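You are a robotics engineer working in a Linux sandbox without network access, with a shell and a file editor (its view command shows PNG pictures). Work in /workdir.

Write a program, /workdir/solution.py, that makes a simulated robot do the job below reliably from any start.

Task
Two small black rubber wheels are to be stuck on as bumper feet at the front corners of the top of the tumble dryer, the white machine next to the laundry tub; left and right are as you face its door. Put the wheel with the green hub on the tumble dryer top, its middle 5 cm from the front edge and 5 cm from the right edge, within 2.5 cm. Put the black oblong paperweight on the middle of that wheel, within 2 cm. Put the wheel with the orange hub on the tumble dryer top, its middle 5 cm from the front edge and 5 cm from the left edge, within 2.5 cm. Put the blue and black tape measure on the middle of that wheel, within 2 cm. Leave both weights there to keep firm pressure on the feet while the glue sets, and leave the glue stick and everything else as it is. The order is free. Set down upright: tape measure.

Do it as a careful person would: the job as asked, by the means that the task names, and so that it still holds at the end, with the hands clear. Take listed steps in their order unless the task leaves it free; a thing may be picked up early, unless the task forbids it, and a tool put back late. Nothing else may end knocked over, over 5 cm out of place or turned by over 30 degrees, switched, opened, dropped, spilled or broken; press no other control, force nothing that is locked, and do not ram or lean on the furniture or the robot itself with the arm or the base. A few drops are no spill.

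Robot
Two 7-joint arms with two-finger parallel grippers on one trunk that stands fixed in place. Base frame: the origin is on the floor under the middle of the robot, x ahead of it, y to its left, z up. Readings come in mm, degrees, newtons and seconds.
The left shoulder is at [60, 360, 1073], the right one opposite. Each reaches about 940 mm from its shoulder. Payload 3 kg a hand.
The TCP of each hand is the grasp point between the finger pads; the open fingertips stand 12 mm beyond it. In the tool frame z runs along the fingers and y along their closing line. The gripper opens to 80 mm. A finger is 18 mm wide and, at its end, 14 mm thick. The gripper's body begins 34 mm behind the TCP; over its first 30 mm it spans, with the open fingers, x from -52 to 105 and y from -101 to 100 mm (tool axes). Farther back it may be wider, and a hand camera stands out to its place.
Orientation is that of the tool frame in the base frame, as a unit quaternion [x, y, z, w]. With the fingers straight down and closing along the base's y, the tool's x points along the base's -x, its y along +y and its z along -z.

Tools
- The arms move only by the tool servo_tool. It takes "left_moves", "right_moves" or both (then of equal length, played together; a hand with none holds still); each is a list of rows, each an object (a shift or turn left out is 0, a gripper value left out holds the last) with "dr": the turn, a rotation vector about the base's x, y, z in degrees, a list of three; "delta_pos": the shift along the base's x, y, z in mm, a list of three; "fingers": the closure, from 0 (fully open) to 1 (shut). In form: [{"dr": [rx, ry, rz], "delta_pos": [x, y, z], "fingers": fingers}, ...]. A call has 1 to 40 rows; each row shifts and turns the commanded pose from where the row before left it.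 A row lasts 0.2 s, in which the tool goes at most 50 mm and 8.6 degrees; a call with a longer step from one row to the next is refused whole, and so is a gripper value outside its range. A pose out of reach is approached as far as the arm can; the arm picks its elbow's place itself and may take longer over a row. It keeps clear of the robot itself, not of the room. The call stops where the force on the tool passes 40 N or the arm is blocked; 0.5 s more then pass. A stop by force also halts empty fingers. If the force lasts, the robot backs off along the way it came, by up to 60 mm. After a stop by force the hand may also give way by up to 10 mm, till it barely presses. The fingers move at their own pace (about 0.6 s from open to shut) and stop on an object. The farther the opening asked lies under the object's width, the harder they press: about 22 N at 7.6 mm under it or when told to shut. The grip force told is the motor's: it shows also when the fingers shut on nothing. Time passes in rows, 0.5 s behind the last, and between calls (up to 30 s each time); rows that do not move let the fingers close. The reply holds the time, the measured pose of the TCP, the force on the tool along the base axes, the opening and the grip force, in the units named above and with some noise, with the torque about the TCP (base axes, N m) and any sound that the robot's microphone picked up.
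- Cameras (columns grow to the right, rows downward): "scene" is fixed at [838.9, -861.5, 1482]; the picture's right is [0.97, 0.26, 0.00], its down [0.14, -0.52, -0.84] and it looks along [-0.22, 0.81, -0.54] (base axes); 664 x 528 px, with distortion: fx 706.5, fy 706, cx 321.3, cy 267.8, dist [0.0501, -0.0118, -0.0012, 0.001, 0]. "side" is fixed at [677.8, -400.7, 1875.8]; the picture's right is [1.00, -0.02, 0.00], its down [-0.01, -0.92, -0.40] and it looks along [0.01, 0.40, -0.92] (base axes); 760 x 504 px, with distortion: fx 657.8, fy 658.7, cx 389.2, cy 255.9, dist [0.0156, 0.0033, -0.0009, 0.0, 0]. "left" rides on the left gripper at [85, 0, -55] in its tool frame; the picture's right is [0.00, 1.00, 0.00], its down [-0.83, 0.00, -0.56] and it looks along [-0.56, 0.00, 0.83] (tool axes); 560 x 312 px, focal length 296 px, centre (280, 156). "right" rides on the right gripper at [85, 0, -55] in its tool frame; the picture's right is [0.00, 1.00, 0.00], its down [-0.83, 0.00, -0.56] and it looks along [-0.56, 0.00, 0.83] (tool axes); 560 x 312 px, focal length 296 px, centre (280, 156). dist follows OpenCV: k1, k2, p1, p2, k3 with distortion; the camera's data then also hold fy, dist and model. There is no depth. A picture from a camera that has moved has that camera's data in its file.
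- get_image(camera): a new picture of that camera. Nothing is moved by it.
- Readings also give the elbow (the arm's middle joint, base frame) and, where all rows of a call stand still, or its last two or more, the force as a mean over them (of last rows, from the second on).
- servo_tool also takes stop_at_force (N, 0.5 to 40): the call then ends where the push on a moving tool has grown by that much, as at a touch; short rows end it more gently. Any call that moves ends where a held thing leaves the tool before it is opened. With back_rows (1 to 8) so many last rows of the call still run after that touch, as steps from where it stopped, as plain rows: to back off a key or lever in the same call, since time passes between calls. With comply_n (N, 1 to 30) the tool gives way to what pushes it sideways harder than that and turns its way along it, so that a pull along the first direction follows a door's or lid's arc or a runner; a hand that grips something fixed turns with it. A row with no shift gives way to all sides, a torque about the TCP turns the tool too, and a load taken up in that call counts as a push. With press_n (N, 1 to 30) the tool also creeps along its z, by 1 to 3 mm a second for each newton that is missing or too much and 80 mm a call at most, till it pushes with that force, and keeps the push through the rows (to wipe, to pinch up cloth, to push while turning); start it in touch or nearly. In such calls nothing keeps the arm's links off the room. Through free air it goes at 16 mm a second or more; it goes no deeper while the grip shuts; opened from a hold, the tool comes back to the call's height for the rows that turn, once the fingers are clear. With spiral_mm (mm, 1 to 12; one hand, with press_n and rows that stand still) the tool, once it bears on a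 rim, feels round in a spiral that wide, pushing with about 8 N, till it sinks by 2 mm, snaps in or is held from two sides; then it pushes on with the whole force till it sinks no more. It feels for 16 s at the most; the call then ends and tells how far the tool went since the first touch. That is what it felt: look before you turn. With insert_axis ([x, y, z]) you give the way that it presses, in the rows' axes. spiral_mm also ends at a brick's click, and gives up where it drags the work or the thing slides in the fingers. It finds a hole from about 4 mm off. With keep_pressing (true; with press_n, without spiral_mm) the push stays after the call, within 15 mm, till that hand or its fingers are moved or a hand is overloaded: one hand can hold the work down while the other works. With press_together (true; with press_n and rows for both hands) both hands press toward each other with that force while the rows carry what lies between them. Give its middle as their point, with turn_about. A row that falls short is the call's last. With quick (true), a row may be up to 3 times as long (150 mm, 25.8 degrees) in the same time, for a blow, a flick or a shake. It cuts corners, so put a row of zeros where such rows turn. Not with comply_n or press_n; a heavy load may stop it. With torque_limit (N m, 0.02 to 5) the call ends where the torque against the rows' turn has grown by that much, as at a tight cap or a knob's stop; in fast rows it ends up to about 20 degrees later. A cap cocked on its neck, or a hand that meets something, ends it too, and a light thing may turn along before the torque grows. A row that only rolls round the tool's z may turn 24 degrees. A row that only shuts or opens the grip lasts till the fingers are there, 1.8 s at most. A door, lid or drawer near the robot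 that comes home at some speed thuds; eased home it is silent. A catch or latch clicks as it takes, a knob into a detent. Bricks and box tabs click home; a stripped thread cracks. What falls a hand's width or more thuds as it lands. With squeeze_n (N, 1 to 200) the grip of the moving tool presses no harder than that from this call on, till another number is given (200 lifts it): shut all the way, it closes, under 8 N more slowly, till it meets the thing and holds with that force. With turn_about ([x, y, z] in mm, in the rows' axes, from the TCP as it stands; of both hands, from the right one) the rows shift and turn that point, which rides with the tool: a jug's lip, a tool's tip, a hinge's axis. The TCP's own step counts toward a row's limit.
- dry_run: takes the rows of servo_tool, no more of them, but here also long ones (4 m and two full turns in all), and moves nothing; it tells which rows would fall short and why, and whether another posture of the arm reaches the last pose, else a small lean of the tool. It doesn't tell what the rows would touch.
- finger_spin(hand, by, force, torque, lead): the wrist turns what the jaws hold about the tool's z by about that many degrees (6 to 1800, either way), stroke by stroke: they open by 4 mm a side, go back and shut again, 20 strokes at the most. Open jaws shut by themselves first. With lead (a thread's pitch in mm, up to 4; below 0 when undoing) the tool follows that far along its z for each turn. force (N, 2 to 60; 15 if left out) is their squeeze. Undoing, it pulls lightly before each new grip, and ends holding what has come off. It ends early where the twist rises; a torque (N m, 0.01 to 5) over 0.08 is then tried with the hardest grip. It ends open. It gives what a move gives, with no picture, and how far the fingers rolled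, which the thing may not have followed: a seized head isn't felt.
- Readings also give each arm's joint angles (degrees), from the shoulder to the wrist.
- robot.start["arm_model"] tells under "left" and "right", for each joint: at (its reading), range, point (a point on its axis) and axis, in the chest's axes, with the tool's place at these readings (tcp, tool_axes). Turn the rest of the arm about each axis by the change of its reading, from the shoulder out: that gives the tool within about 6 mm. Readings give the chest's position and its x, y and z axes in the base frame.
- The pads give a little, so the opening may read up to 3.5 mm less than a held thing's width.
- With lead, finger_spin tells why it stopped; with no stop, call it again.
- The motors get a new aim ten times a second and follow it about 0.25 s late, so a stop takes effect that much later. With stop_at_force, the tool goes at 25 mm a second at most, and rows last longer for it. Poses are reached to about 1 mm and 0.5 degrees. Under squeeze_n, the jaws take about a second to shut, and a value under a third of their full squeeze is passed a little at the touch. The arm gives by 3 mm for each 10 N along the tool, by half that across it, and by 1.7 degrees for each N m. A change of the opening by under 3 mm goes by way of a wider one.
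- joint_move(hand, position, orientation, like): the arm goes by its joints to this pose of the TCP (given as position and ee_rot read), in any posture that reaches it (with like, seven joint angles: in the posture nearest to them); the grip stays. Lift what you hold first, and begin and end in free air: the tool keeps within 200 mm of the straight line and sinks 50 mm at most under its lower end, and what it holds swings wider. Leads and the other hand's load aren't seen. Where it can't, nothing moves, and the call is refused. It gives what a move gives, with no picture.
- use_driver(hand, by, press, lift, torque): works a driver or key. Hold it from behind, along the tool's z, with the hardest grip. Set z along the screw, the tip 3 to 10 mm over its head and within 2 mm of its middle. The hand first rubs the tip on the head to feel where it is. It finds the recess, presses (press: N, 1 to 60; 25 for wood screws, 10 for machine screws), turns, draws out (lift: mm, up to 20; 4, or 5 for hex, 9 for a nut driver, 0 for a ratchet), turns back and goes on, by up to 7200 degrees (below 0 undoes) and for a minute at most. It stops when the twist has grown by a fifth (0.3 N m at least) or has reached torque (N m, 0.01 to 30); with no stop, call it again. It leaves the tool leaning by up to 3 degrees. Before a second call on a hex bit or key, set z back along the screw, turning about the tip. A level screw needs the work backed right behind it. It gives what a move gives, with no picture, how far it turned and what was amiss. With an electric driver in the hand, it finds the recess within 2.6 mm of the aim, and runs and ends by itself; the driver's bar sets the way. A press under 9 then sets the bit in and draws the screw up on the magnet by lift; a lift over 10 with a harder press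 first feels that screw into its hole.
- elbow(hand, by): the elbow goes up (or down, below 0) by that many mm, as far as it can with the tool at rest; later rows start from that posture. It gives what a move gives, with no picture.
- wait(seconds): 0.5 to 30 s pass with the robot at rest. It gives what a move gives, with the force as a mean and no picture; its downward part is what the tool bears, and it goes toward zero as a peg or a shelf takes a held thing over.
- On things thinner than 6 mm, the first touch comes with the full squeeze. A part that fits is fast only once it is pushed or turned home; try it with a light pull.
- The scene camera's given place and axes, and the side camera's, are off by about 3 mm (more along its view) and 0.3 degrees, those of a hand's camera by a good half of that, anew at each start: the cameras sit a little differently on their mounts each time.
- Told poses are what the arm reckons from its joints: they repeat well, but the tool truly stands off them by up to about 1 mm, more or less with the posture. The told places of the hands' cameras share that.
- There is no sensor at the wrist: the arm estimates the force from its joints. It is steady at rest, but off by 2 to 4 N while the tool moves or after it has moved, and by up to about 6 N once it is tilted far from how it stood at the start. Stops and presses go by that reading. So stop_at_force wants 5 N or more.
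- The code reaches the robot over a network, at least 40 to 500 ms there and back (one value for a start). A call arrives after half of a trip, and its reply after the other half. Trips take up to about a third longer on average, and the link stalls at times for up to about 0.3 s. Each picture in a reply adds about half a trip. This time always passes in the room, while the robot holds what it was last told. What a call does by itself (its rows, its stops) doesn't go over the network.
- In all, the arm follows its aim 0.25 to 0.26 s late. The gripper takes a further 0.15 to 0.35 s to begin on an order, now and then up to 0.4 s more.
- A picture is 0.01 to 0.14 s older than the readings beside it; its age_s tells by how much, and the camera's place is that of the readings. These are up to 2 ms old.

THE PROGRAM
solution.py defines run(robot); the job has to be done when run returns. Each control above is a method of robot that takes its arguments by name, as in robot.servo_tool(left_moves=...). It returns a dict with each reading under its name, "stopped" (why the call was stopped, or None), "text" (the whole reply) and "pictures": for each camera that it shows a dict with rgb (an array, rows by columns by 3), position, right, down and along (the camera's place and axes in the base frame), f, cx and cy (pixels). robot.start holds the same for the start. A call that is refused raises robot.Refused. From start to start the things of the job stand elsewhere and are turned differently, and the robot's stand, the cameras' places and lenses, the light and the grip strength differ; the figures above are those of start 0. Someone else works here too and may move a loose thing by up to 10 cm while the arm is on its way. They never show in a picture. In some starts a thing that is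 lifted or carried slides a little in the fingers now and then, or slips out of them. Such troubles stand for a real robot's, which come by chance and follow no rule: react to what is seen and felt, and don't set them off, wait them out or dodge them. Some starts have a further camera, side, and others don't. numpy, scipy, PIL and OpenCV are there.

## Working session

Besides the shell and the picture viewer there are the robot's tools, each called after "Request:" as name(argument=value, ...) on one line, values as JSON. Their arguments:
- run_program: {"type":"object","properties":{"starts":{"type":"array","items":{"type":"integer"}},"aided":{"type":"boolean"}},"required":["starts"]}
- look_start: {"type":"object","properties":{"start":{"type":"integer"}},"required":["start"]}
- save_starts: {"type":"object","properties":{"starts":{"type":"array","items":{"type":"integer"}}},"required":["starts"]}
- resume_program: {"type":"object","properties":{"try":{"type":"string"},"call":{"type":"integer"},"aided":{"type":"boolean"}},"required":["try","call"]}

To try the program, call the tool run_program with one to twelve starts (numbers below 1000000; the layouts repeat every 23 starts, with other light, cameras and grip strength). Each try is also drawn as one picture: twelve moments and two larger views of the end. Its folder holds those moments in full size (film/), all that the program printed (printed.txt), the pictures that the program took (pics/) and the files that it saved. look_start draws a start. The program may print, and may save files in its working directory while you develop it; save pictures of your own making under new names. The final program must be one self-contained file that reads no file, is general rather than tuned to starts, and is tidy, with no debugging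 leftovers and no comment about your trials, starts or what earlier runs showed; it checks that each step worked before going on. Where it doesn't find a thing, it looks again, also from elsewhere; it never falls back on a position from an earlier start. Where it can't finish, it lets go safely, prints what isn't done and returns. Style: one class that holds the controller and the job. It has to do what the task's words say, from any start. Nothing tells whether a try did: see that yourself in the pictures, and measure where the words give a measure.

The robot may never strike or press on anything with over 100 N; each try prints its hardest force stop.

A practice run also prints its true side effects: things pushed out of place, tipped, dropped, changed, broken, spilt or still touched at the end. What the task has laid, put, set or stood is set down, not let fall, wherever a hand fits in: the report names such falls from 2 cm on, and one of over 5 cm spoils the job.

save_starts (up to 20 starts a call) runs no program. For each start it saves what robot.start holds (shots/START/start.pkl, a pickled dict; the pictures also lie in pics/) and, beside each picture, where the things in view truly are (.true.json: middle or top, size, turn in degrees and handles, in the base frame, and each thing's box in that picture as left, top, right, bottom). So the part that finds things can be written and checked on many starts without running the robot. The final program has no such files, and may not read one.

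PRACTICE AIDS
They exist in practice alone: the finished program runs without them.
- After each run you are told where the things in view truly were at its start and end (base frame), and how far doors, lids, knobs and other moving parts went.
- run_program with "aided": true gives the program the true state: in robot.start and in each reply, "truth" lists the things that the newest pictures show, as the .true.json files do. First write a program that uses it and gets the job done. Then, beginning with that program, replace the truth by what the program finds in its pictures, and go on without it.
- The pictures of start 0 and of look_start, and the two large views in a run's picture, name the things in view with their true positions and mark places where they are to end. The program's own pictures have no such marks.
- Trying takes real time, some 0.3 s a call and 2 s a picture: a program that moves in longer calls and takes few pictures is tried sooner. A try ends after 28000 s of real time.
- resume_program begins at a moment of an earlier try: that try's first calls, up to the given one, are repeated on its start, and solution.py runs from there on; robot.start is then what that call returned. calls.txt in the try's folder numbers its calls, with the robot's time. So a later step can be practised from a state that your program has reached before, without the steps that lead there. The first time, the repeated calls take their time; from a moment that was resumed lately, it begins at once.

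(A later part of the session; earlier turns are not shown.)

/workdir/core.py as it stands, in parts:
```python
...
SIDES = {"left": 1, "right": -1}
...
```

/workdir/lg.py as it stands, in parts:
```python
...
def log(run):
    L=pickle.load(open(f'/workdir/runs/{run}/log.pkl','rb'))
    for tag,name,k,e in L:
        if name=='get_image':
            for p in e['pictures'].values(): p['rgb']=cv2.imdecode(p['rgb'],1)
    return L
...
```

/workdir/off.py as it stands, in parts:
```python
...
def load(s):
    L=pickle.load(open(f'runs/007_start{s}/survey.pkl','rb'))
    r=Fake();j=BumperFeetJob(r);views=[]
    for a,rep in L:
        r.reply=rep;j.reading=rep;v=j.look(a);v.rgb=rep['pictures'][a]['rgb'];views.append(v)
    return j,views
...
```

Request:
run_program(starts=[37,24,25,26,28,30,31,33,39,40,43,44], aided=true)

```text
start 37: the program ran to its end; ended at 235 s after 141 calls; force stops 0; side effects: none; picture: runs/011_start37/film.png
truly, at the start (base frame, mm): toy wheel middle [734.0, -30.0, 856.0], turned 35.0 degrees; tumble dryer top top [853.0, 10.0, 850.0], turned -90.0 degrees; paperweight middle [748.0, -92.0, 864.0], turned -180.0 degrees; toy wheel middle [738.0, 69.0, 856.0], turned -63.0 degrees; tape measure middle [875.0, 56.0, 883.0], turned 180.0 degrees; tumble dryer water tank middle [636.0, 199.0, 768.0], slid to 0.0 (shut 0.0, open 200.0); washing machine soap drawer middle [665.0, -444.0, 770.0], slid to 0.0 (shut 0.0, open 200.0); tumble dryer program dial middle [554.0, 15.0, 776.0], turned to -0.0 degrees (shut 0.0, open 315.0); top second pocket finds cabinet drawer middle [1035.0, -281.0, 1101.0], slid to 0.0 (shut 0.0, open 125.0); top left pocket finds cabinet drawer middle [1035.0, -184.0, 1101.0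], slid to 0.0 (shut 0.0, open 125.0); second second pocket finds cabinet drawer middle [1035.0, -281.0, 1028.0], slid to 0.0 (shut 0.0, open 125.0); second left pocket finds cabinet drawer middle [1035.0, -184.0, 1028.0], slid to 0.0 (shut 0.0, open 125.0); third second pocket finds cabinet drawer middle [1035.0, -281.0, 955.0], slid to 0.0 (shut 0.0, open 125.0); third left pocket finds cabinet drawer middle [1035.0, -184.0, 955.0], slid to 0.0 (shut 0.0, open 125.0); top third pocket finds cabinet drawer middle [1035.0, -378.0, 1101.0], slid to 0.0 (shut 0.0, open 125.0); second third pocket finds cabinet drawer middle [1035.0, -378.0, 1028.0], slid to 0.0 (shut 0.0, open 125.0)
truly, at the end (base frame, mm): toy wheel middle [618.0, -237.0, 856.0], turned -4.0 degrees; tumble dryer top top [853.0, 10.0, 850.0], turned -90.0 degrees; paperweight middle [616.0, -236.0, 876.0], turned 180.0 degrees; toy wheel middle [613.0, 258.0, 856.0], turned -94.0 degrees; tape measure middle [614.0, 257.0, 895.0], turned -130.0 degrees; top third pocket finds cabinet drawer middle [1035.0, -378.0, 1101.0], slid to 0.0 (shut 0.0, open 125.0); top second pocket finds cabinet drawer middle [1035.0, -281.0, 1101.0], slid to 0.0 (shut 0.0, open 125.0); top right pocket finds cabinet drawer middle [1035.0, -475.0, 1101.0], slid to 0.0 (shut 0.0, open 125.0); top left pocket finds cabinet drawer middle [1035.0, -184.0, 1101.0], slid to 0.0 (shut 0.0, open 125.0); second third pocket finds cabinet drawer middle [1035.0, -378.0, 1028.0], slid to 0.0 (shut 0.0, open 125.0); second second pocket finds cabinet drawer middle [1035.0, -281.0, 1028.0], slid to 0.0 (shut 0.0, open 125.0); washing machine soap drawer middle [665.0, -444.0, 770.0], slid to 0.0 (shut 0.0, open 200.0)
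truly, parts that move: tumble dryer water tank slides from 0 (shut) to 200 (open) mm: 0 at the start, 0 to 0 on the way, 0 at the end; washing machine soap drawer slides from 0 (shut) to 200 (open) mm: 0 at the start, 0 to 0 on the way, 0 at the end; tumble dryer program dial turns from 0 (shut) to 315 (open) degrees: -0 at the start, -0 to -0 on the way, -0 at the end; top second pocket finds cabinet drawer slides from 0 (shut) to 125 (open) mm: 0 at the start, 0 to 0 on the way, 0 at the end; top left pocket finds cabinet drawer slides from 0 (shut) to 125 (open) mm: 0 at the start, 0 to 0 on the way, 0 at the end; second second pocket finds cabinet drawer slides from 0 (shut) to 125 (open) mm: 0 at the start, 0 to 0 on the way, 0 at the end; second left pocket finds cabinet drawer slides from 0 (shut) to 125 (open) mm: 0 at the start, 0 to 0 on the way, 0 at the end; third second pocket finds cabinet drawer slides from 0 (shut) to 125 (open) mm: 0 at the start, 0 to 0 on the way, 0 at the end
The green wheel is not where it was.
Both feet are in place and weighted.

start 24: the program ran to its end; ended at 226 s after 122 calls; force stops 0; side effects: none; picture: runs/011_start24/film.png
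truly, at the start (base frame, mm): toy wheel middle [636.0, -82.0, 856.0], turned 109.0 degrees; tumble dryer top top [903.0, 10.0, 850.0], turned -90.0 degrees; paperweight middle [830.0, -164.0, 864.0], turned -180.0 degrees; toy wheel middle [646.0, 88.0, 856.0], turned -145.0 degrees; tape measure middle [905.0, 264.0, 883.0], turned 180.0 degrees; tumble dryer water tank middle [686.0, 198.0, 768.0], slid to 0.0 (shut 0.0, open 200.0); tumble dryer power button middle [612.0, -140.0, 760.0], slid to -0.0 (shut 0.0, open 2.0); tumble dryer start button middle [612.0, -245.0, 760.0], slid to -0.0 (shut 0.0, open 2.0); tumble dryer program dial middle [604.0, 15.0, 776.0], turned to -0.0 degrees (shut 0.0, open 315.0)
truly, at the end (base frame, mm): toy wheel middle [663.0, -236.0, 856.0], turned 89.0 degrees; tumble dryer top top [903.0, 10.0, 850.0], turned -90.0 degrees; paperweight middle [663.0, -235.0, 876.0], turned -180.0 degrees; toy wheel middle [668.0, 259.0, 856.0], turned -136.0 degrees; tape measure middle [668.0, 260.0, 895.0], turned 180.0 degrees
truly, parts that move: tumble dryer water tank slides from 0 (shut) to 200 (open) mm: 0 at the start, 0 to 0 on the way, 0 at the end; tumble dryer power button slides from 0 (shut) to 2 (open) mm: -0 at the start, -0 to -0 on the way, -0 at the end; tumble dryer start button slides from 0 (shut) to 2 (open) mm: -0 at the start, -0 to -0 on the way, -0 at the end; tumble dryer program dial turns from 0 (shut) to 315 (open) degrees: -0 at the start, -0 to -0 on the way, -0 at the end; top left pocket finds cabinet drawer slides from 0 (shut) to 125 (open) mm: 0 at the start, 0 to 0 on the way, 0 at the end; top second pocket finds cabinet drawer slides from 0 (shut) to 125 (open) mm: 0 at the start, 0 to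 0 on the way, 0 at the end; second left pocket finds cabinet drawer slides from 0 (shut) to 125 (open) mm: 0 at the start, 0 to 0 on the way, 0 at the end; second second pocket finds cabinet drawer slides from 0 (shut) to 125 (open) mm: 0 at the start, 0 to 0 on the way, 0 at the end
Both feet are in place and weighted.

start 25: the program ran to its end; ended at 206 s after 127 calls; force stops 0; side effects: none; picture: runs/011_start25/film.png
truly, at the start (base frame, mm): toy wheel middle [786.0, -28.0, 856.0], turned 105.0 degrees; tumble dryer top top [903.0, 10.0, 850.0], turned -90.0 degrees; paperweight middle [794.0, -261.0, 864.0], turned -180.0 degrees; toy wheel middle [787.0, 107.0, 856.0], turned 60.0 degrees; tape measure middle [840.0, 165.0, 883.0], turned 180.0 degrees; tumble dryer water tank middle [686.0, 199.0, 768.0], slid to 0.0 (shut 0.0, open 200.0); tumble dryer program dial middle [604.0, 15.0, 776.0], turned to -0.0 degrees (shut 0.0, open 315.0); tumble dryer power button middle [612.0, -140.0, 760.0], slid to -0.0 (shut 0.0, open 2.0); tumble dryer start button middle [612.0, -245.0, 760.0], slid to -0.0 (shut 0.0, open 2.0)
truly, at the end (base frame, mm): toy wheel middle [666.0, -238.0, 856.0], turned 85.0 degrees; tumble dryer top top [903.0, 10.0, 850.0], turned -90.0 degrees; paperweight middle [667.0, -236.0, 876.0], turned -180.0 degrees; toy wheel middle [665.0, 255.0, 856.0], turned 80.0 degrees; tape measure middle [659.0, 253.0, 895.0], turned -180.0 degrees
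truly, parts that move: tumble dryer water tank slides from 0 (shut) to 200 (open) mm: 0 at the start, 0 to 0 on the way, 0 at the end; tumble dryer program dial turns from 0 (shut) to 315 (open) degrees: -0 at the start, -0 to -0 on the way, -0 at the end; tumble dryer power button slides from 0 (shut) to 2 (open) mm: -0 at the start, -0 to -0 on the way, -0 at the end; tumble dryer start button slides from 0 (shut) to 2 (open) mm: -0 at the start, -0 to -0 on the way, -0 at the end; top left pocket finds cabinet drawer slides from 0 (shut) to 125 (open) mm: 0 at the start, 0 to 0 on the way, 0 at the end; second left pocket finds cabinet drawer slides from 0 (shut) to 125 (open) mm: 0 at the start, 0 to 0 on the way, 0 at the end; third left pocket finds cabinet drawer slides from 0 (shut) to 125 (open) mm: 0 at the start, 0 to 0 on the way, 0 at the end; bottom left pocket finds cabinet drawer slides from 0 (shut) to 125 (open) mm: 0 at the start, 0 to 0 on the way, 0 at the end
Both feet are in place and weighted.

start 26: the program ran to its end; ended at 204 s after 122 calls; force stops 0; side effects: none; picture: runs/011_start26/film.png
truly, at the start (base frame, mm): toy wheel middle [703.0, -77.0, 856.0], turned 176.0 degrees; tumble dryer top top [953.0, -40.0, 850.0], turned -90.0 degrees; paperweight middle [784.0, -201.0, 864.0], turned -180.0 degrees; toy wheel middle [687.0, 40.0, 856.0], turned 90.0 degrees; tape measure middle [838.0, 151.0, 883.0], turned 180.0 degrees; tumble dryer water tank middle [736.0, 149.0, 768.0], slid to 0.0 (shut 0.0, open 200.0); tumble dryer start button middle [662.0, -295.0, 760.0], slid to -0.0 (shut 0.0, open 2.0); tumble dryer power button middle [662.0, -190.0, 760.0], slid to -0.0 (shut 0.0, open 2.0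); tumble dryer program dial middle [654.0, -35.0, 776.0], turned to -0.0 degrees (shut 0.0, open 315.0); washing machine soap drawer middle [765.0, -494.0, 770.0], slid to 0.0 (shut 0.0, open 200.0)
truly, at the end (base frame, mm): toy wheel middle [715.0, -284.0, 856.0], turned 176.0 degrees; tumble dryer top top [953.0, -40.0, 850.0], turned -90.0 degrees; paperweight middle [713.0, -285.0, 876.0], turned -180.0 degrees; toy wheel middle [715.0, 212.0, 856.0], turned 109.0 degrees; tape measure middle [715.0, 213.0, 895.0], turned 170.0 degrees; tumble dryer start button middle [662.0, -295.0, 760.0], slid to -0.0 (shut 0.0, open 2.0)
truly, parts that move: tumble dryer water tank slides from 0 (shut) to 200 (open) mm: 0 at the start, 0 to 0 on the way, 0 at the end; tumble dryer start button slides from 0 (shut) to 2 (open) mm: -0 at the start, -0 to -0 on the way, -0 at the end; tumble dryer power button slides from 0 (shut) to 2 (open) mm: -0 at the start, -0 to -0 on the way, -0 at the end; tumble dryer program dial turns from 0 (shut) to 315 (open) degrees: -0 at the start, -0 to -0 on the way, -0 at the end; washing machine soap drawer slides from 0 (shut) to 200 (open) mm: 0 at the start, 0 to 0 on the way, 0 at the end; tumble dryer door turns from 0 (shut) to 130 (open) degrees: 0 at the start, 0 to 0 on the way, 0 at the end; washing machine program dial turns from 0 (shut) to 315 (open) degrees: -0 at the start, -0 to -0 on the way, -0 at the end; bottom second pocket finds cabinet drawer slides from 0 (shut) to 125 (open) mm: 0 at the start, 0 to 0 on the way, 0 at the end
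Both feet are in place and weighted.

start 28: the program ran to its end; ended at 306 s after 170 calls; force stops 0; side effects: none; picture: runs/011_start28/film.png
truly, at the start (base frame, mm): toy wheel middle [748.0, -107.0, 856.0], turned -135.0 degrees; tumble dryer top top [903.0, -40.0, 850.0], turned -90.0 degrees; paperweight middle [844.0, -94.0, 864.0], turned -180.0 degrees; toy wheel middle [731.0, 55.0, 856.0], turned -48.0 degrees; tape measure middle [808.0, 135.0, 883.0], turned 180.0 degrees; tumble dryer water tank middle [686.0, 148.0, 768.0], slid to 0.0 (shut 0.0, open 200.0); tumble dryer power button middle [612.0, -190.0, 760.0], slid to -0.0 (shut 0.0, open 2.0); tumble dryer program dial middle [604.0, -35.0, 776.0], turned to -0.0 degrees (shut 0.0, open 315.0); tumble dryer start button middle [612.0, -295.0, 760.0], slid to -0.0 (shut 0.0, open 2.0)
truly, at the end (base frame, mm): toy wheel middle [669.0, -286.0, 856.0], turned -140.0 degrees; tumble dryer top top [903.0, -40.0, 850.0], turned -90.0 degrees; paperweight middle [671.0, -284.0, 876.0], turned 180.0 degrees; toy wheel middle [665.0, 209.0, 856.0], turned -58.0 degrees; tape measure middle [664.0, 208.0, 895.0], turned 170.0 degrees
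truly, parts that move: tumble dryer water tank slides from 0 (shut) to 200 (open) mm: 0 at the start, 0 to 0 on the way, 0 at the end; tumble dryer power button slides from 0 (shut) to 2 (open) mm: -0 at the start, -0 to -0 on the way, -0 at the end; tumble dryer program dial turns from 0 (shut) to 315 (open) degrees: -0 at the start, -0 to -0 on the way, -0 at the end; tumble dryer start button slides from 0 (shut) to 2 (open) mm: -0 at the start, -0 to -0 on the way, -0 at the end; top left pocket finds cabinet drawer slides from 0 (shut) to 125 (open) mm: 0 at the start, 0 to 0 on the way, 0 at the end; second left pocket finds cabinet drawer slides from 0 (shut) to 125 (open) mm: 0 at the start, 0 to 0 on the way, 0 at the end; top second pocket finds cabinet drawer slides from 0 (shut) to 125 (open) mm: 0 at the start, 0 to 0 on the way, 0 at the end; second second pocket finds cabinet drawer slides from 0 (shut) to 125 (open) mm: 0 at the start, 0 to 0 on the way, 0 at the end
The green wheel slipped out of the fingers.
The tape measure slipped out of the fingers.
Both feet are in place and weighted.

start 30: the program ran to its end; ended at 292 s after 167 calls; force stops 0; side effects: none; picture: runs/011_start30/film.png
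truly, at the start (base frame, mm): toy wheel middle [702.0, -130.0, 856.0], turned -8.0 degrees; tumble dryer top top [953.0, -90.0, 850.0], turned -90.0 degrees; paperweight middle [738.0, -278.0, 864.0], turned -180.0 degrees; toy wheel middle [692.0, -3.0, 856.0], turned 115.0 degrees; tape measure middle [862.0, 137.0, 883.0], turned 180.0 degrees; tumble dryer water tank middle [736.0, 98.0, 768.0], slid to 0.0 (shut 0.0, open 200.0); tumble dryer power button middle [662.0, -240.0, 760.0], slid to -0.0 (shut 0.0, open 2.0); tumble dryer program dial middle [654.0, -85.0, 776.0], turned to -0.0 degrees (shut 0.0, open 315.0); tumble dryer start button middle [662.0, -345.0, 760.0], slid to -0.0 (shut 0.0, open 2.0)
truly, at the end (base frame, mm): toy wheel middle [712.0, -338.0, 856.0], turned 31.0 degrees; tumble dryer top top [953.0, -90.0, 850.0], turned -90.0 degrees; paperweight middle [712.0, -340.0, 876.0], turned 180.0 degrees; toy wheel middle [717.0, 160.0, 856.0], turned 155.0 degrees; tape measure middle [716.0, 161.0, 895.0], turned 169.0 degrees; tumble dryer start button middle [662.0, -345.0, 760.0], slid to -0.0 (shut 0.0, open 2.0)
truly, parts that move: tumble dryer water tank slides from 0 (shut) to 200 (open) mm: 0 at the start, 0 to 0 on the way, 0 at the end; tumble dryer power button slides from 0 (shut) to 2 (open) mm: -0 at the start, -0 to -0 on the way, -0 at the end; tumble dryer program dial turns from 0 (shut) to 315 (open) degrees: -0 at the start, -0 to -0 on the way, -0 at the end; tumble dryer start button slides from 0 (shut) to 2 (open) mm: -0 at the start, -0 to -0 on the way, -0 at the end; tumble dryer door turns from 0 (shut) to 130 (open) degrees: 0 at the start, 0 to 0 on the way, 0 at the end; washing machine soap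 drawer slides from 0 (shut) to 200 (open) mm: 0 at the start, 0 to 0 on the way, 0 at the end; third left pocket finds cabinet drawer slides from 0 (shut) to 125 (open) mm: 0 at the start, 0 to 0 on the way, 0 at the end; second left pocket finds cabinet drawer slides from 0 (shut) to 125 (open) mm: 0 at the start, 0 to 0 on the way, 0 at the end
The paperweight is not where it was.
Both feet are in place and weighted.

start 31: the program ran to its end; ended at 227 s after 140 calls; force stops 0; side effects: none; picture: runs/011_start31/film.png
truly, at the start (base frame, mm): toy wheel middle [670.0, -158.0, 856.0], turned -78.0 degrees; tumble dryer top top [903.0, -90.0, 850.0], turned -90.0 degrees; paperweight middle [765.0, -112.0, 864.0], turned -180.0 degrees; toy wheel middle [656.0, -52.0, 856.0], turned -117.0 degrees; tape measure middle [803.0, 152.0, 883.0], turned 180.0 degrees; tumble dryer start button middle [612.0, -345.0, 760.0], slid to -0.0 (shut 0.0, open 2.0); tumble dryer water tank middle [686.0, 98.0, 768.0], slid to 0.0 (shut 0.0, open 200.0); tumble dryer power button middle [612.0, -240.0, 760.0], slid to -0.0 (shut 0.0, open 2.0); tumble dryer program dial middle [604.0, -85.0, 776.0], turned to -0.0 degrees (shut 0.0, open 315.0); washing machine soap drawer middle [715.0, -544.0, 770.0], slid to 0.0 (shut 0.0, open 200.0)
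truly, at the end (base frame, mm): toy wheel middle [670.0, -334.0, 856.0], turned 1.0 degrees; tumble dryer top top [903.0, -90.0, 850.0], turned -90.0 degrees; paperweight middle [672.0, -333.0, 876.0], turned 180.0 degrees; toy wheel middle [666.0, 159.0, 856.0], turned -67.0 degrees; tape measure middle [666.0, 158.0, 895.0], turned 170.0 degrees
truly, parts that move: tumble dryer start button slides from 0 (shut) to 2 (open) mm: -0 at the start, -0 to -0 on the way, -0 at the end; tumble dryer water tank slides from 0 (shut) to 200 (open) mm: 0 at the start, 0 to 0 on the way, 0 at the end; tumble dryer power button slides from 0 (shut) to 2 (open) mm: -0 at the start, -0 to -0 on the way, -0 at the end; tumble dryer program dial turns from 0 (shut) to 315 (open) degrees: -0 at the start, -0 to -0 on the way, -0 at the end; washing machine soap drawer slides from 0 (shut) to 200 (open) mm: 0 at the start, 0 to 0 on the way, 0 at the end; top left pocket finds cabinet drawer slides from 0 (shut) to 125 (open) mm: 0 at the start, 0 to 0 on the way, 0 at the end; second left pocket finds cabinet drawer slides from 0 (shut) to 125 (open) mm: 0 at the start, 0 to 0 on the way, 0 at the end; top second pocket finds cabinet drawer slides from 0 (shut) to 125 (open) mm: 0 at the start, 0 to 0 on the way, 0 at the end
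The green wheel is not where it was.
Both feet are in place and weighted.

start 33: the program ran to its end; ended at 206 s after 122 calls; force stops 0; side effects: none; picture: runs/011_start33/film.png
truly, at the start (base frame, mm): toy wheel middle [589.0, -109.0, 856.0], turned 50.0 degrees; tumble dryer top top [853.0, -40.0, 850.0], turned -90.0 degrees; paperweight middle [787.0, -280.0, 864.0], turned -180.0 degrees; toy wheel middle [594.0, 25.0, 856.0], turned 45.0 degrees; tape measure middle [723.0, -9.0, 883.0], turned 180.0 degrees; tumble dryer water tank middle [636.0, 149.0, 768.0], slid to 0.0 (shut 0.0, open 200.0); glue stick middle [867.0, -40.0, 898.0], turned 90.0 degrees; tumble dryer program dial middle [554.0, -35.0, 776.0], turned to -0.0 degrees (shut 0.0, open 315.0); tumble dryer power button middle [562.0, -190.0, 760.0], slid to -0.0 (shut 0.0, open 2.0); tumble dryer start button middle [562.0, -295.0, 760.0], slid to -0.0 (shut 0.0, open 2.0)
truly, at the end (base frame, mm): toy wheel middle [620.0, -290.0, 856.0], turned 30.0 degrees; tumble dryer top top [853.0, -40.0, 850.0], turned -90.0 degrees; paperweight middle [622.0, -290.0, 876.0], turned 180.0 degrees; toy wheel middle [618.0, 210.0, 856.0], turned 26.0 degrees; tape measure middle [618.0, 210.0, 895.0], turned 170.0 degrees; top second pocket finds cabinet drawer middle [1035.0, -331.0, 1101.0], slid to 0.0 (shut 0.0, open 125.0); top left pocket finds cabinet drawer middle [1035.0, -234.0, 1101.0], slid to 0.0 (shut 0.0, open 125.0); top third pocket finds cabinet drawer middle [1035.0, -428.0, 1101.0], slid to 0.0 (shut 0.0, open 125.0); second second pocket finds cabinet drawer middle [1035.0, -331.0, 1028.0], slid to 0.0 (shut 0.0, open 125.0); tumble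 dryer start button middle [562.0, -295.0, 760.0], slid to -0.0 (shut 0.0, open 2.0)
truly, parts that move: tumble dryer water tank slides from 0 (shut) to 200 (open) mm: 0 at the start, 0 to 0 on the way, 0 at the end; tumble dryer program dial turns from 0 (shut) to 315 (open) degrees: -0 at the start, -0 to -0 on the way, -0 at the end; tumble dryer power button slides from 0 (shut) to 2 (open) mm: -0 at the start, -0 to -0 on the way, -0 at the end; tumble dryer start button slides from 0 (shut) to 2 (open) mm: -0 at the start, -0 to -0 on the way, -0 at the end; top second pocket finds cabinet drawer slides from 0 (shut) to 125 (open) mm: 0 at the start, 0 to 0 on the way, 0 at the end; top left pocket finds cabinet drawer slides from 0 (shut) to 125 (open) mm: 0 at the start, 0 to 0 on the way, 0 at the end; top third pocket finds cabinet drawer slides from 0 (shut) to 125 (open) mm: 0 at the start, 0 to 0 on the way, 0 at the end; second second pocket finds cabinet drawer slides from 0 (shut) to 125 (open) mm: 0 at the start, 0 to 0 on the way, 0 at the end
Both feet are in place and weighted.

start 39: the program ran to its end; ended at 208 s after 122 calls; force stops 0; side effects: none; picture: runs/011_start39/film.png
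truly, at the start (base frame, mm): toy wheel middle [712.0, -120.0, 856.0], turned 90.0 degrees; tumble dryer top top [953.0, -40.0, 850.0], turned -90.0 degrees; paperweight middle [896.0, -294.0, 864.0], turned -180.0 degrees; toy wheel middle [702.0, 8.0, 856.0], turned -155.0 degrees; tape measure middle [849.0, 43.0, 883.0], turned 180.0 degrees; tumble dryer start button middle [662.0, -295.0, 760.0], slid to -0.0 (shut 0.0, open 2.0); tumble dryer power button middle [662.0, -190.0, 760.0], slid to -0.0 (shut 0.0, open 2.0); washing machine soap drawer middle [765.0, -494.0, 770.0], slid to 0.0 (shut 0.0, open 200.0); tumble dryer water tank middle [736.0, 149.0, 768.0], slid to 0.0 (shut 0.0, open 200.0); tumble dryer program dial middle [654.0, -35.0, 776.0], turned to -0.0 degrees (shut 0.0, open 315.0)
truly, at the end (base frame, mm): toy wheel middle [716.0, -287.0, 856.0], turned 80.0 degrees; tumble dryer top top [953.0, -40.0, 850.0], turned -90.0 degrees; paperweight middle [718.0, -285.0, 876.0], turned 179.0 degrees; toy wheel middle [718.0, 208.0, 856.0], turned -134.0 degrees; tape measure middle [716.0, 206.0, 895.0], turned 180.0 degrees
truly, parts that move: tumble dryer start button slides from 0 (shut) to 2 (open) mm: -0 at the start, -0 to -0 on the way, -0 at the end; tumble dryer power button slides from 0 (shut) to 2 (open) mm: -0 at the start, -0 to -0 on the way, -0 at the end; washing machine soap drawer slides from 0 (shut) to 200 (open) mm: 0 at the start, 0 to 0 on the way, 0 at the end; tumble dryer water tank slides from 0 (shut) to 200 (open) mm: 0 at the start, 0 to 0 on the way, 0 at the end; tumble dryer program dial turns from 0 (shut) to 315 (open) degrees: -0 at the start, -0 to -0 on the way, -0 at the end; top left pocket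 finds cabinet drawer slides from 0 (shut) to 125 (open) mm: 0 at the start, 0 to 0 on the way, 0 at the end; third left pocket finds cabinet drawer slides from 0 (shut) to 125 (open) mm: 0 at the start, 0 to 0 on the way, 0 at the end; second left pocket finds cabinet drawer slides from 0 (shut) to 125 (open) mm: 0 at the start, 0 to 0 on the way, 0 at the end
Both feet are in place and weighted.

start 40: the program ran to its end; ended at 262 s after 145 calls; force stops 0; side effects: none; picture: runs/011_start40/film.png
truly, at the start (base frame, mm): toy wheel middle [686.0, -119.0, 856.0], turned -140.0 degrees; tumble dryer top top [953.0, -40.0, 850.0], turned -90.0 degrees; paperweight middle [813.0, -250.0, 864.0], turned -180.0 degrees; toy wheel middle [690.0, 11.0, 856.0], turned -36.0 degrees; tape measure middle [793.0, 127.0, 883.0], turned 180.0 degrees; tumble dryer start button middle [662.0, -295.0, 760.0], slid to -0.0 (shut 0.0, open 2.0); tumble dryer water tank middle [736.0, 149.0, 768.0], slid to 0.0 (shut 0.0, open 200.0); tumble dryer power button middle [662.0, -190.0, 760.0], slid to -0.0 (shut 0.0, open 2.0); tumble dryer program dial middle [654.0, -35.0, 776.0], turned to -0.0 degrees (shut 0.0, open 315.0)
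truly, at the end (base frame, mm): toy wheel middle [714.0, -290.0, 856.0], turned -160.0 degrees; tumble dryer top top [953.0, -40.0, 850.0], turned -90.0 degrees; paperweight middle [715.0, -292.0, 876.0], turned 180.0 degrees; toy wheel middle [717.0, 207.0, 856.0], turned -35.0 degrees; tape measure middle [719.0, 205.0, 895.0], turned 170.0 degrees
truly, parts that move: tumble dryer start button slides from 0 (shut) to 2 (open) mm: -0 at the start, -0 to -0 on the way, -0 at the end; tumble dryer water tank slides from 0 (shut) to 200 (open) mm: 0 at the start, 0 to 0 on the way, 0 at the end; tumble dryer power button slides from 0 (shut) to 2 (open) mm: -0 at the start, -0 to -0 on the way, -0 at the end; tumble dryer program dial turns from 0 (shut) to 315 (open) degrees: -0 at the start, -0 to -0 on the way, -0 at the end; top left pocket finds cabinet drawer slides from 0 (shut) to 125 (open) mm: 0 at the start, 0 to 0 on the way, 0 at the end; washing machine soap drawer slides from 0 (shut) to 200 (open) mm: 0 at the start, 0 to 0 on the way, 0 at the end; tumble dryer door turns from 0 (shut) to 130 (open) degrees: 0 at the start, 0 to 0 on the way, 0 at the end; washing machine program dial turns from 0 (shut) to 315 (open) degrees: -0 at the start, -0 to -0 on the way, -0 at the end
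The paperweight slipped out of the fingers.
Both feet are in place and weighted.

start 43: the program ran to its end; ended at 222 s after 140 calls; force stops 0; side effects: none; picture: runs/011_start43/film.png
truly, at the start (base frame, mm): toy wheel middle [626.0, -122.0, 856.0], turned -108.0 degrees; tumble dryer top top [853.0, -40.0, 850.0], turned -90.0 degrees; paperweight middle [807.0, -224.0, 864.0], turned -180.0 degrees; toy wheel middle [626.0, 44.0, 856.0], turned 113.0 degrees; tape measure middle [863.0, 199.0, 883.0], turned 180.0 degrees; tumble dryer water tank middle [636.0, 149.0, 768.0], slid to 0.0 (shut 0.0, open 200.0); tumble dryer start button middle [562.0, -295.0, 760.0], slid to -0.0 (shut 0.0, open 2.0); tumble dryer power button middle [562.0, -190.0, 760.0], slid to -0.0 (shut 0.0, open 2.0); tumble dryer program dial middle [554.0, -35.0, 776.0], turned to -0.0 degrees (shut 0.0, open 315.0); washing machine soap drawer middle [665.0, -494.0, 770.0], slid to 0.0 (shut 0.0, open 200.0); glue stick middle [889.0, -40.0, 898.0], turned 90.0 degrees
truly, at the end (base frame, mm): toy wheel middle [619.0, -286.0, 856.0], turned -119.0 degrees; tumble dryer top top [853.0, -40.0, 850.0], turned -90.0 degrees; paperweight middle [621.0, -286.0, 876.0], turned -180.0 degrees; toy wheel middle [619.0, 209.0, 856.0], turned 113.0 degrees; tape measure middle [621.0, 209.0, 895.0], turned 170.0 degrees; top second pocket finds cabinet drawer middle [1035.0, -331.0, 1101.0], slid to 0.0 (shut 0.0, open 125.0); top left pocket finds cabinet drawer middle [1035.0, -234.0, 1101.0], slid to 0.0 (shut 0.0, open 125.0); top third pocket finds cabinet drawer middle [1035.0, -428.0, 1101.0], slid to 0.0 (shut 0.0, open 125.0); second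 second pocket finds cabinet drawer middle [1035.0, -331.0, 1028.0], slid to 0.0 (shut 0.0, open 125.0)
truly, parts that move: tumble dryer water tank slides from 0 (shut) to 200 (open) mm: 0 at the start, 0 to 0 on the way, 0 at the end; tumble dryer start button slides from 0 (shut) to 2 (open) mm: -0 at the start, -0 to -0 on the way, -0 at the end; tumble dryer power button slides from 0 (shut) to 2 (open) mm: -0 at the start, -0 to -0 on the way, -0 at the end; tumble dryer program dial turns from 0 (shut) to 315 (open) degrees: -0 at the start, -0 to -0 on the way, -0 at the end; washing machine soap drawer slides from 0 (shut) to 200 (open) mm: 0 at the start, 0 to 0 on the way, 0 at the end; top second pocket finds cabinet drawer slides from 0 (shut) to 125 (open) mm: 0 at the start, 0 to 0 on the way, 0 at the end; top left pocket finds cabinet drawer slides from 0 (shut) to 125 (open) mm: 0 at the start, 0 to 0 on the way, 0 at the end; top third pocket finds cabinet drawer slides from 0 (shut) to 125 (open) mm: 0 at the start, 0 to 0 on the way, 0 at the end
The orange wheel is not where it was.
Both feet are in place and weighted.

start 44: the program ran to its end; ended at 257 s after 147 calls; force stops 0; side effects: none; picture: runs/011_start44/film.png
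truly, at the start (base frame, mm): toy wheel middle [725.0, -85.0, 856.0], turned -25.0 degrees; tumble dryer top top [903.0, -40.0, 850.0], turned -90.0 degrees; paperweight middle [884.0, -84.0, 864.0], turned -180.0 degrees; toy wheel middle [717.0, 34.0, 856.0], turned -93.0 degrees; tape measure middle [655.0, 141.0, 883.0], turned 180.0 degrees; tumble dryer water tank middle [686.0, 148.0, 768.0], slid to 0.0 (shut 0.0, open 200.0); tumble dryer start button middle [612.0, -295.0, 760.0], slid to -0.0 (shut 0.0, open 2.0); tumble dryer power button middle [612.0, -190.0, 760.0], slid to -0.0 (shut 0.0, open 2.0); tumble dryer program dial middle [604.0, -35.0, 776.0], turned to -0.0 degrees (shut 0.0, open 315.0); washing machine soap drawer middle [715.0, -494.0, 770.0], slid to 0.0 (shut 0.0, open 200.0)
truly, at the end (base frame, mm): toy wheel middle [672.0, -287.0, 856.0], turned -35.0 degrees; tumble dryer top top [903.0, -40.0, 850.0], turned -90.0 degrees; paperweight middle [673.0, -286.0, 876.0], turned 130.0 degrees; toy wheel middle [667.0, 212.0, 856.0], turned -54.0 degrees; tape measure middle [667.0, 211.0, 895.0], turned 170.0 degrees
truly, parts that move: tumble dryer water tank slides from 0 (shut) to 200 (open) mm: 0 at the start, 0 to 0 on the way, 0 at the end; tumble dryer start button slides from 0 (shut) to 2 (open) mm: -0 at the start, -0 to -0 on the way, -0 at the end; tumble dryer power button slides from 0 (shut) to 2 (open) mm: -0 at the start, -0 to -0 on the way, -0 at the end; tumble dryer program dial turns from 0 (shut) to 315 (open) degrees: -0 at the start, -0 to -0 on the way, -0 at the end; washing machine soap drawer slides from 0 (shut) to 200 (open) mm: 0 at the start, 0 to 0 on the way, 0 at the end; top left pocket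 finds cabinet drawer slides from 0 (shut) to 125 (open) mm: 0 at the start, 0 to 0 on the way, 0 at the end; second left pocket finds cabinet drawer slides from 0 (shut) to 125 (open) mm: 0 at the start, 0 to 0 on the way, 0 at the end; top second pocket finds cabinet drawer slides from 0 (shut) to 125 (open) mm: 0 at the start, 0 to 0 on the way, 0 at the end
Both feet are in place and weighted.
```

```bash
cd /workdir; wc -l rnd1.txt; grep -v '\[\])' rnd1.txt; awk -F'[(]' '{print substr($2,1,2)}' rnd1.txt | sort | uniq -c; grep -h -E "touched|held at" runs/01[01]*/dev.txt | awk '/touched/{printf " h=%s", $5} /held at/{printf "(dx=%s)",$5}' | fold -w 200; echo; cat > d14.py <<'E'
from lg import *
import os
for run in sorted(os.path.basename(r) for a in sys.argv[1:] for r in glob.glob('runs/'+a)):
    if 'slipped' not in open(f'runs/{run}/printed.txt').read(): continue
    L=pickle.load(open(f'runs/{run}/log.pkl','rb'))
    for i,(tag,name,k,e) in enumerate(L):
        if tag.startswith('carry') and name=='servo_tool':
            for a in SIDES:
                if e[a+'_gripper_width']<15 and L[i-1][3][a+'_gripper_width']>15: print(run,i,tag,L[i-1][3][a+'_position'],e[a+'_position'],(e['stopped'] or '')[:60],e.get('sound'))
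E
python3 d14.py '008*' '009*' '01*'
```

```text
121 rnd1.txt
     88 4,
     32 5,
      1 6,
 h=0.3 h=0.3 h=12.4(dx=1.0) h=12.4(dx=-1.0) h=-0.7 h=12.2(dx=2.0) h=-0.1 h=0.0 h=12.5(dx=-2.0) h=-0.2 h=0.0 h=12.0(dx=1.0) h=-0.1 h=12.0(dx=3.0) h=0.4 h=12.1(dx=2.0) h=-0.2 h=12.1(dx=1.0) h=-0.6 h=39.
1 h=12.0(dx=1.0) h=4.5 h=40.3 h=11.9(dx=0.0) h=0.0 h=0.3 h=0.2 h=12.3(dx=1.0) h=12.0(dx=-2.0) h=-0.4 h=12.4(dx=1.0) h=0.6 h=0.3 h=12.2(dx=1.0) h=41.4 h=0.0 h=0.3 h=12.5(dx=4.0) h=0.1 h=12.1(dx=3.0) h=
-0.4 h=-0.4 h=11.6(dx=0.0) h=12.1(dx=1.0) h=-0.6 h=12.0(dx=1.0) h=0.0 h=12.0(dx=6.0) h=12.1(dx=6.0) h=-0.4 h=0.1 h=12.1(dx=0.0) h=12.2(dx=1.0) h=40.3 h=-0.4 h=-0.1 h=40.2 h=12.1(dx=-1.0) h=12.5(dx=2.0
) h=-0.2 h=11.8(dx=-1.0) h=-0.3 h=0.3 h=12.0(dx=1.0) h=-0.1 h=12.5(dx=0.0) h=4.6 h=11.9(dx=3.0) h=-0.2 h=12.3(dx=2.0) h=0.0 h=12.0(dx=0.0) h=-0.4 h=12.0(dx=0.0) h=0.4 h=11.9(dx=0.0) h=-0.4 h=0.1 h=11.
7(dx=2.0) h=12.1(dx=-4.0) h=-0.3 h=39.4 h=0.2 h=12.3(dx=1.0) h=12.0(dx=1.0) h=-0.3 h=-1.4 h=12.4(dx=2.0) h=12.3(dx=0.0) h=-0.1 h=12.3(dx=1.0) h=0.5 h=-0.3 h=12.0(dx=0.0)
008_start0 19 carry green wheel [735.7, -84.9, 903.7] [665.1, -284.2, 902.6] stopped in row 15 (right hand): the held thing left the tool None
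009_start7 124 carry paperweight [827.2, -204.9, 906.9] [810.7, -215.5, 907.0] stopped in row 3 (right hand): the held thing left the tool; None
010_start34 67 carry paperweight [857.1, -132.5, 868.5] [856.7, -131.9, 907.5]  None
010_start34 146 carry tape measure [928.0, 172.2, 895.5] [928.4, 171.9, 936.2]  None
010_start4 20 carry orange wheel [728.3, 111.3, 903.8] [616.4, 263.6, 906.1] stopped in row 13 (left hand): the held thing left the tool; None
011_start28 20 carry green wheel [748.3, -106.2, 904.8] [688.8, -242.0, 904.8] stopped in row 12 (right hand): the held thing left the tool None
011_start28 95 carry tape measure [811.5, 135.6, 933.7] [668.4, 128.9, 933.4]  None
011_start40 45 carry paperweight [813.6, -250.8, 908.5] [806.3, -248.6, 907.7] stopped in row 2 (right hand): the held thing left the tool; None
```

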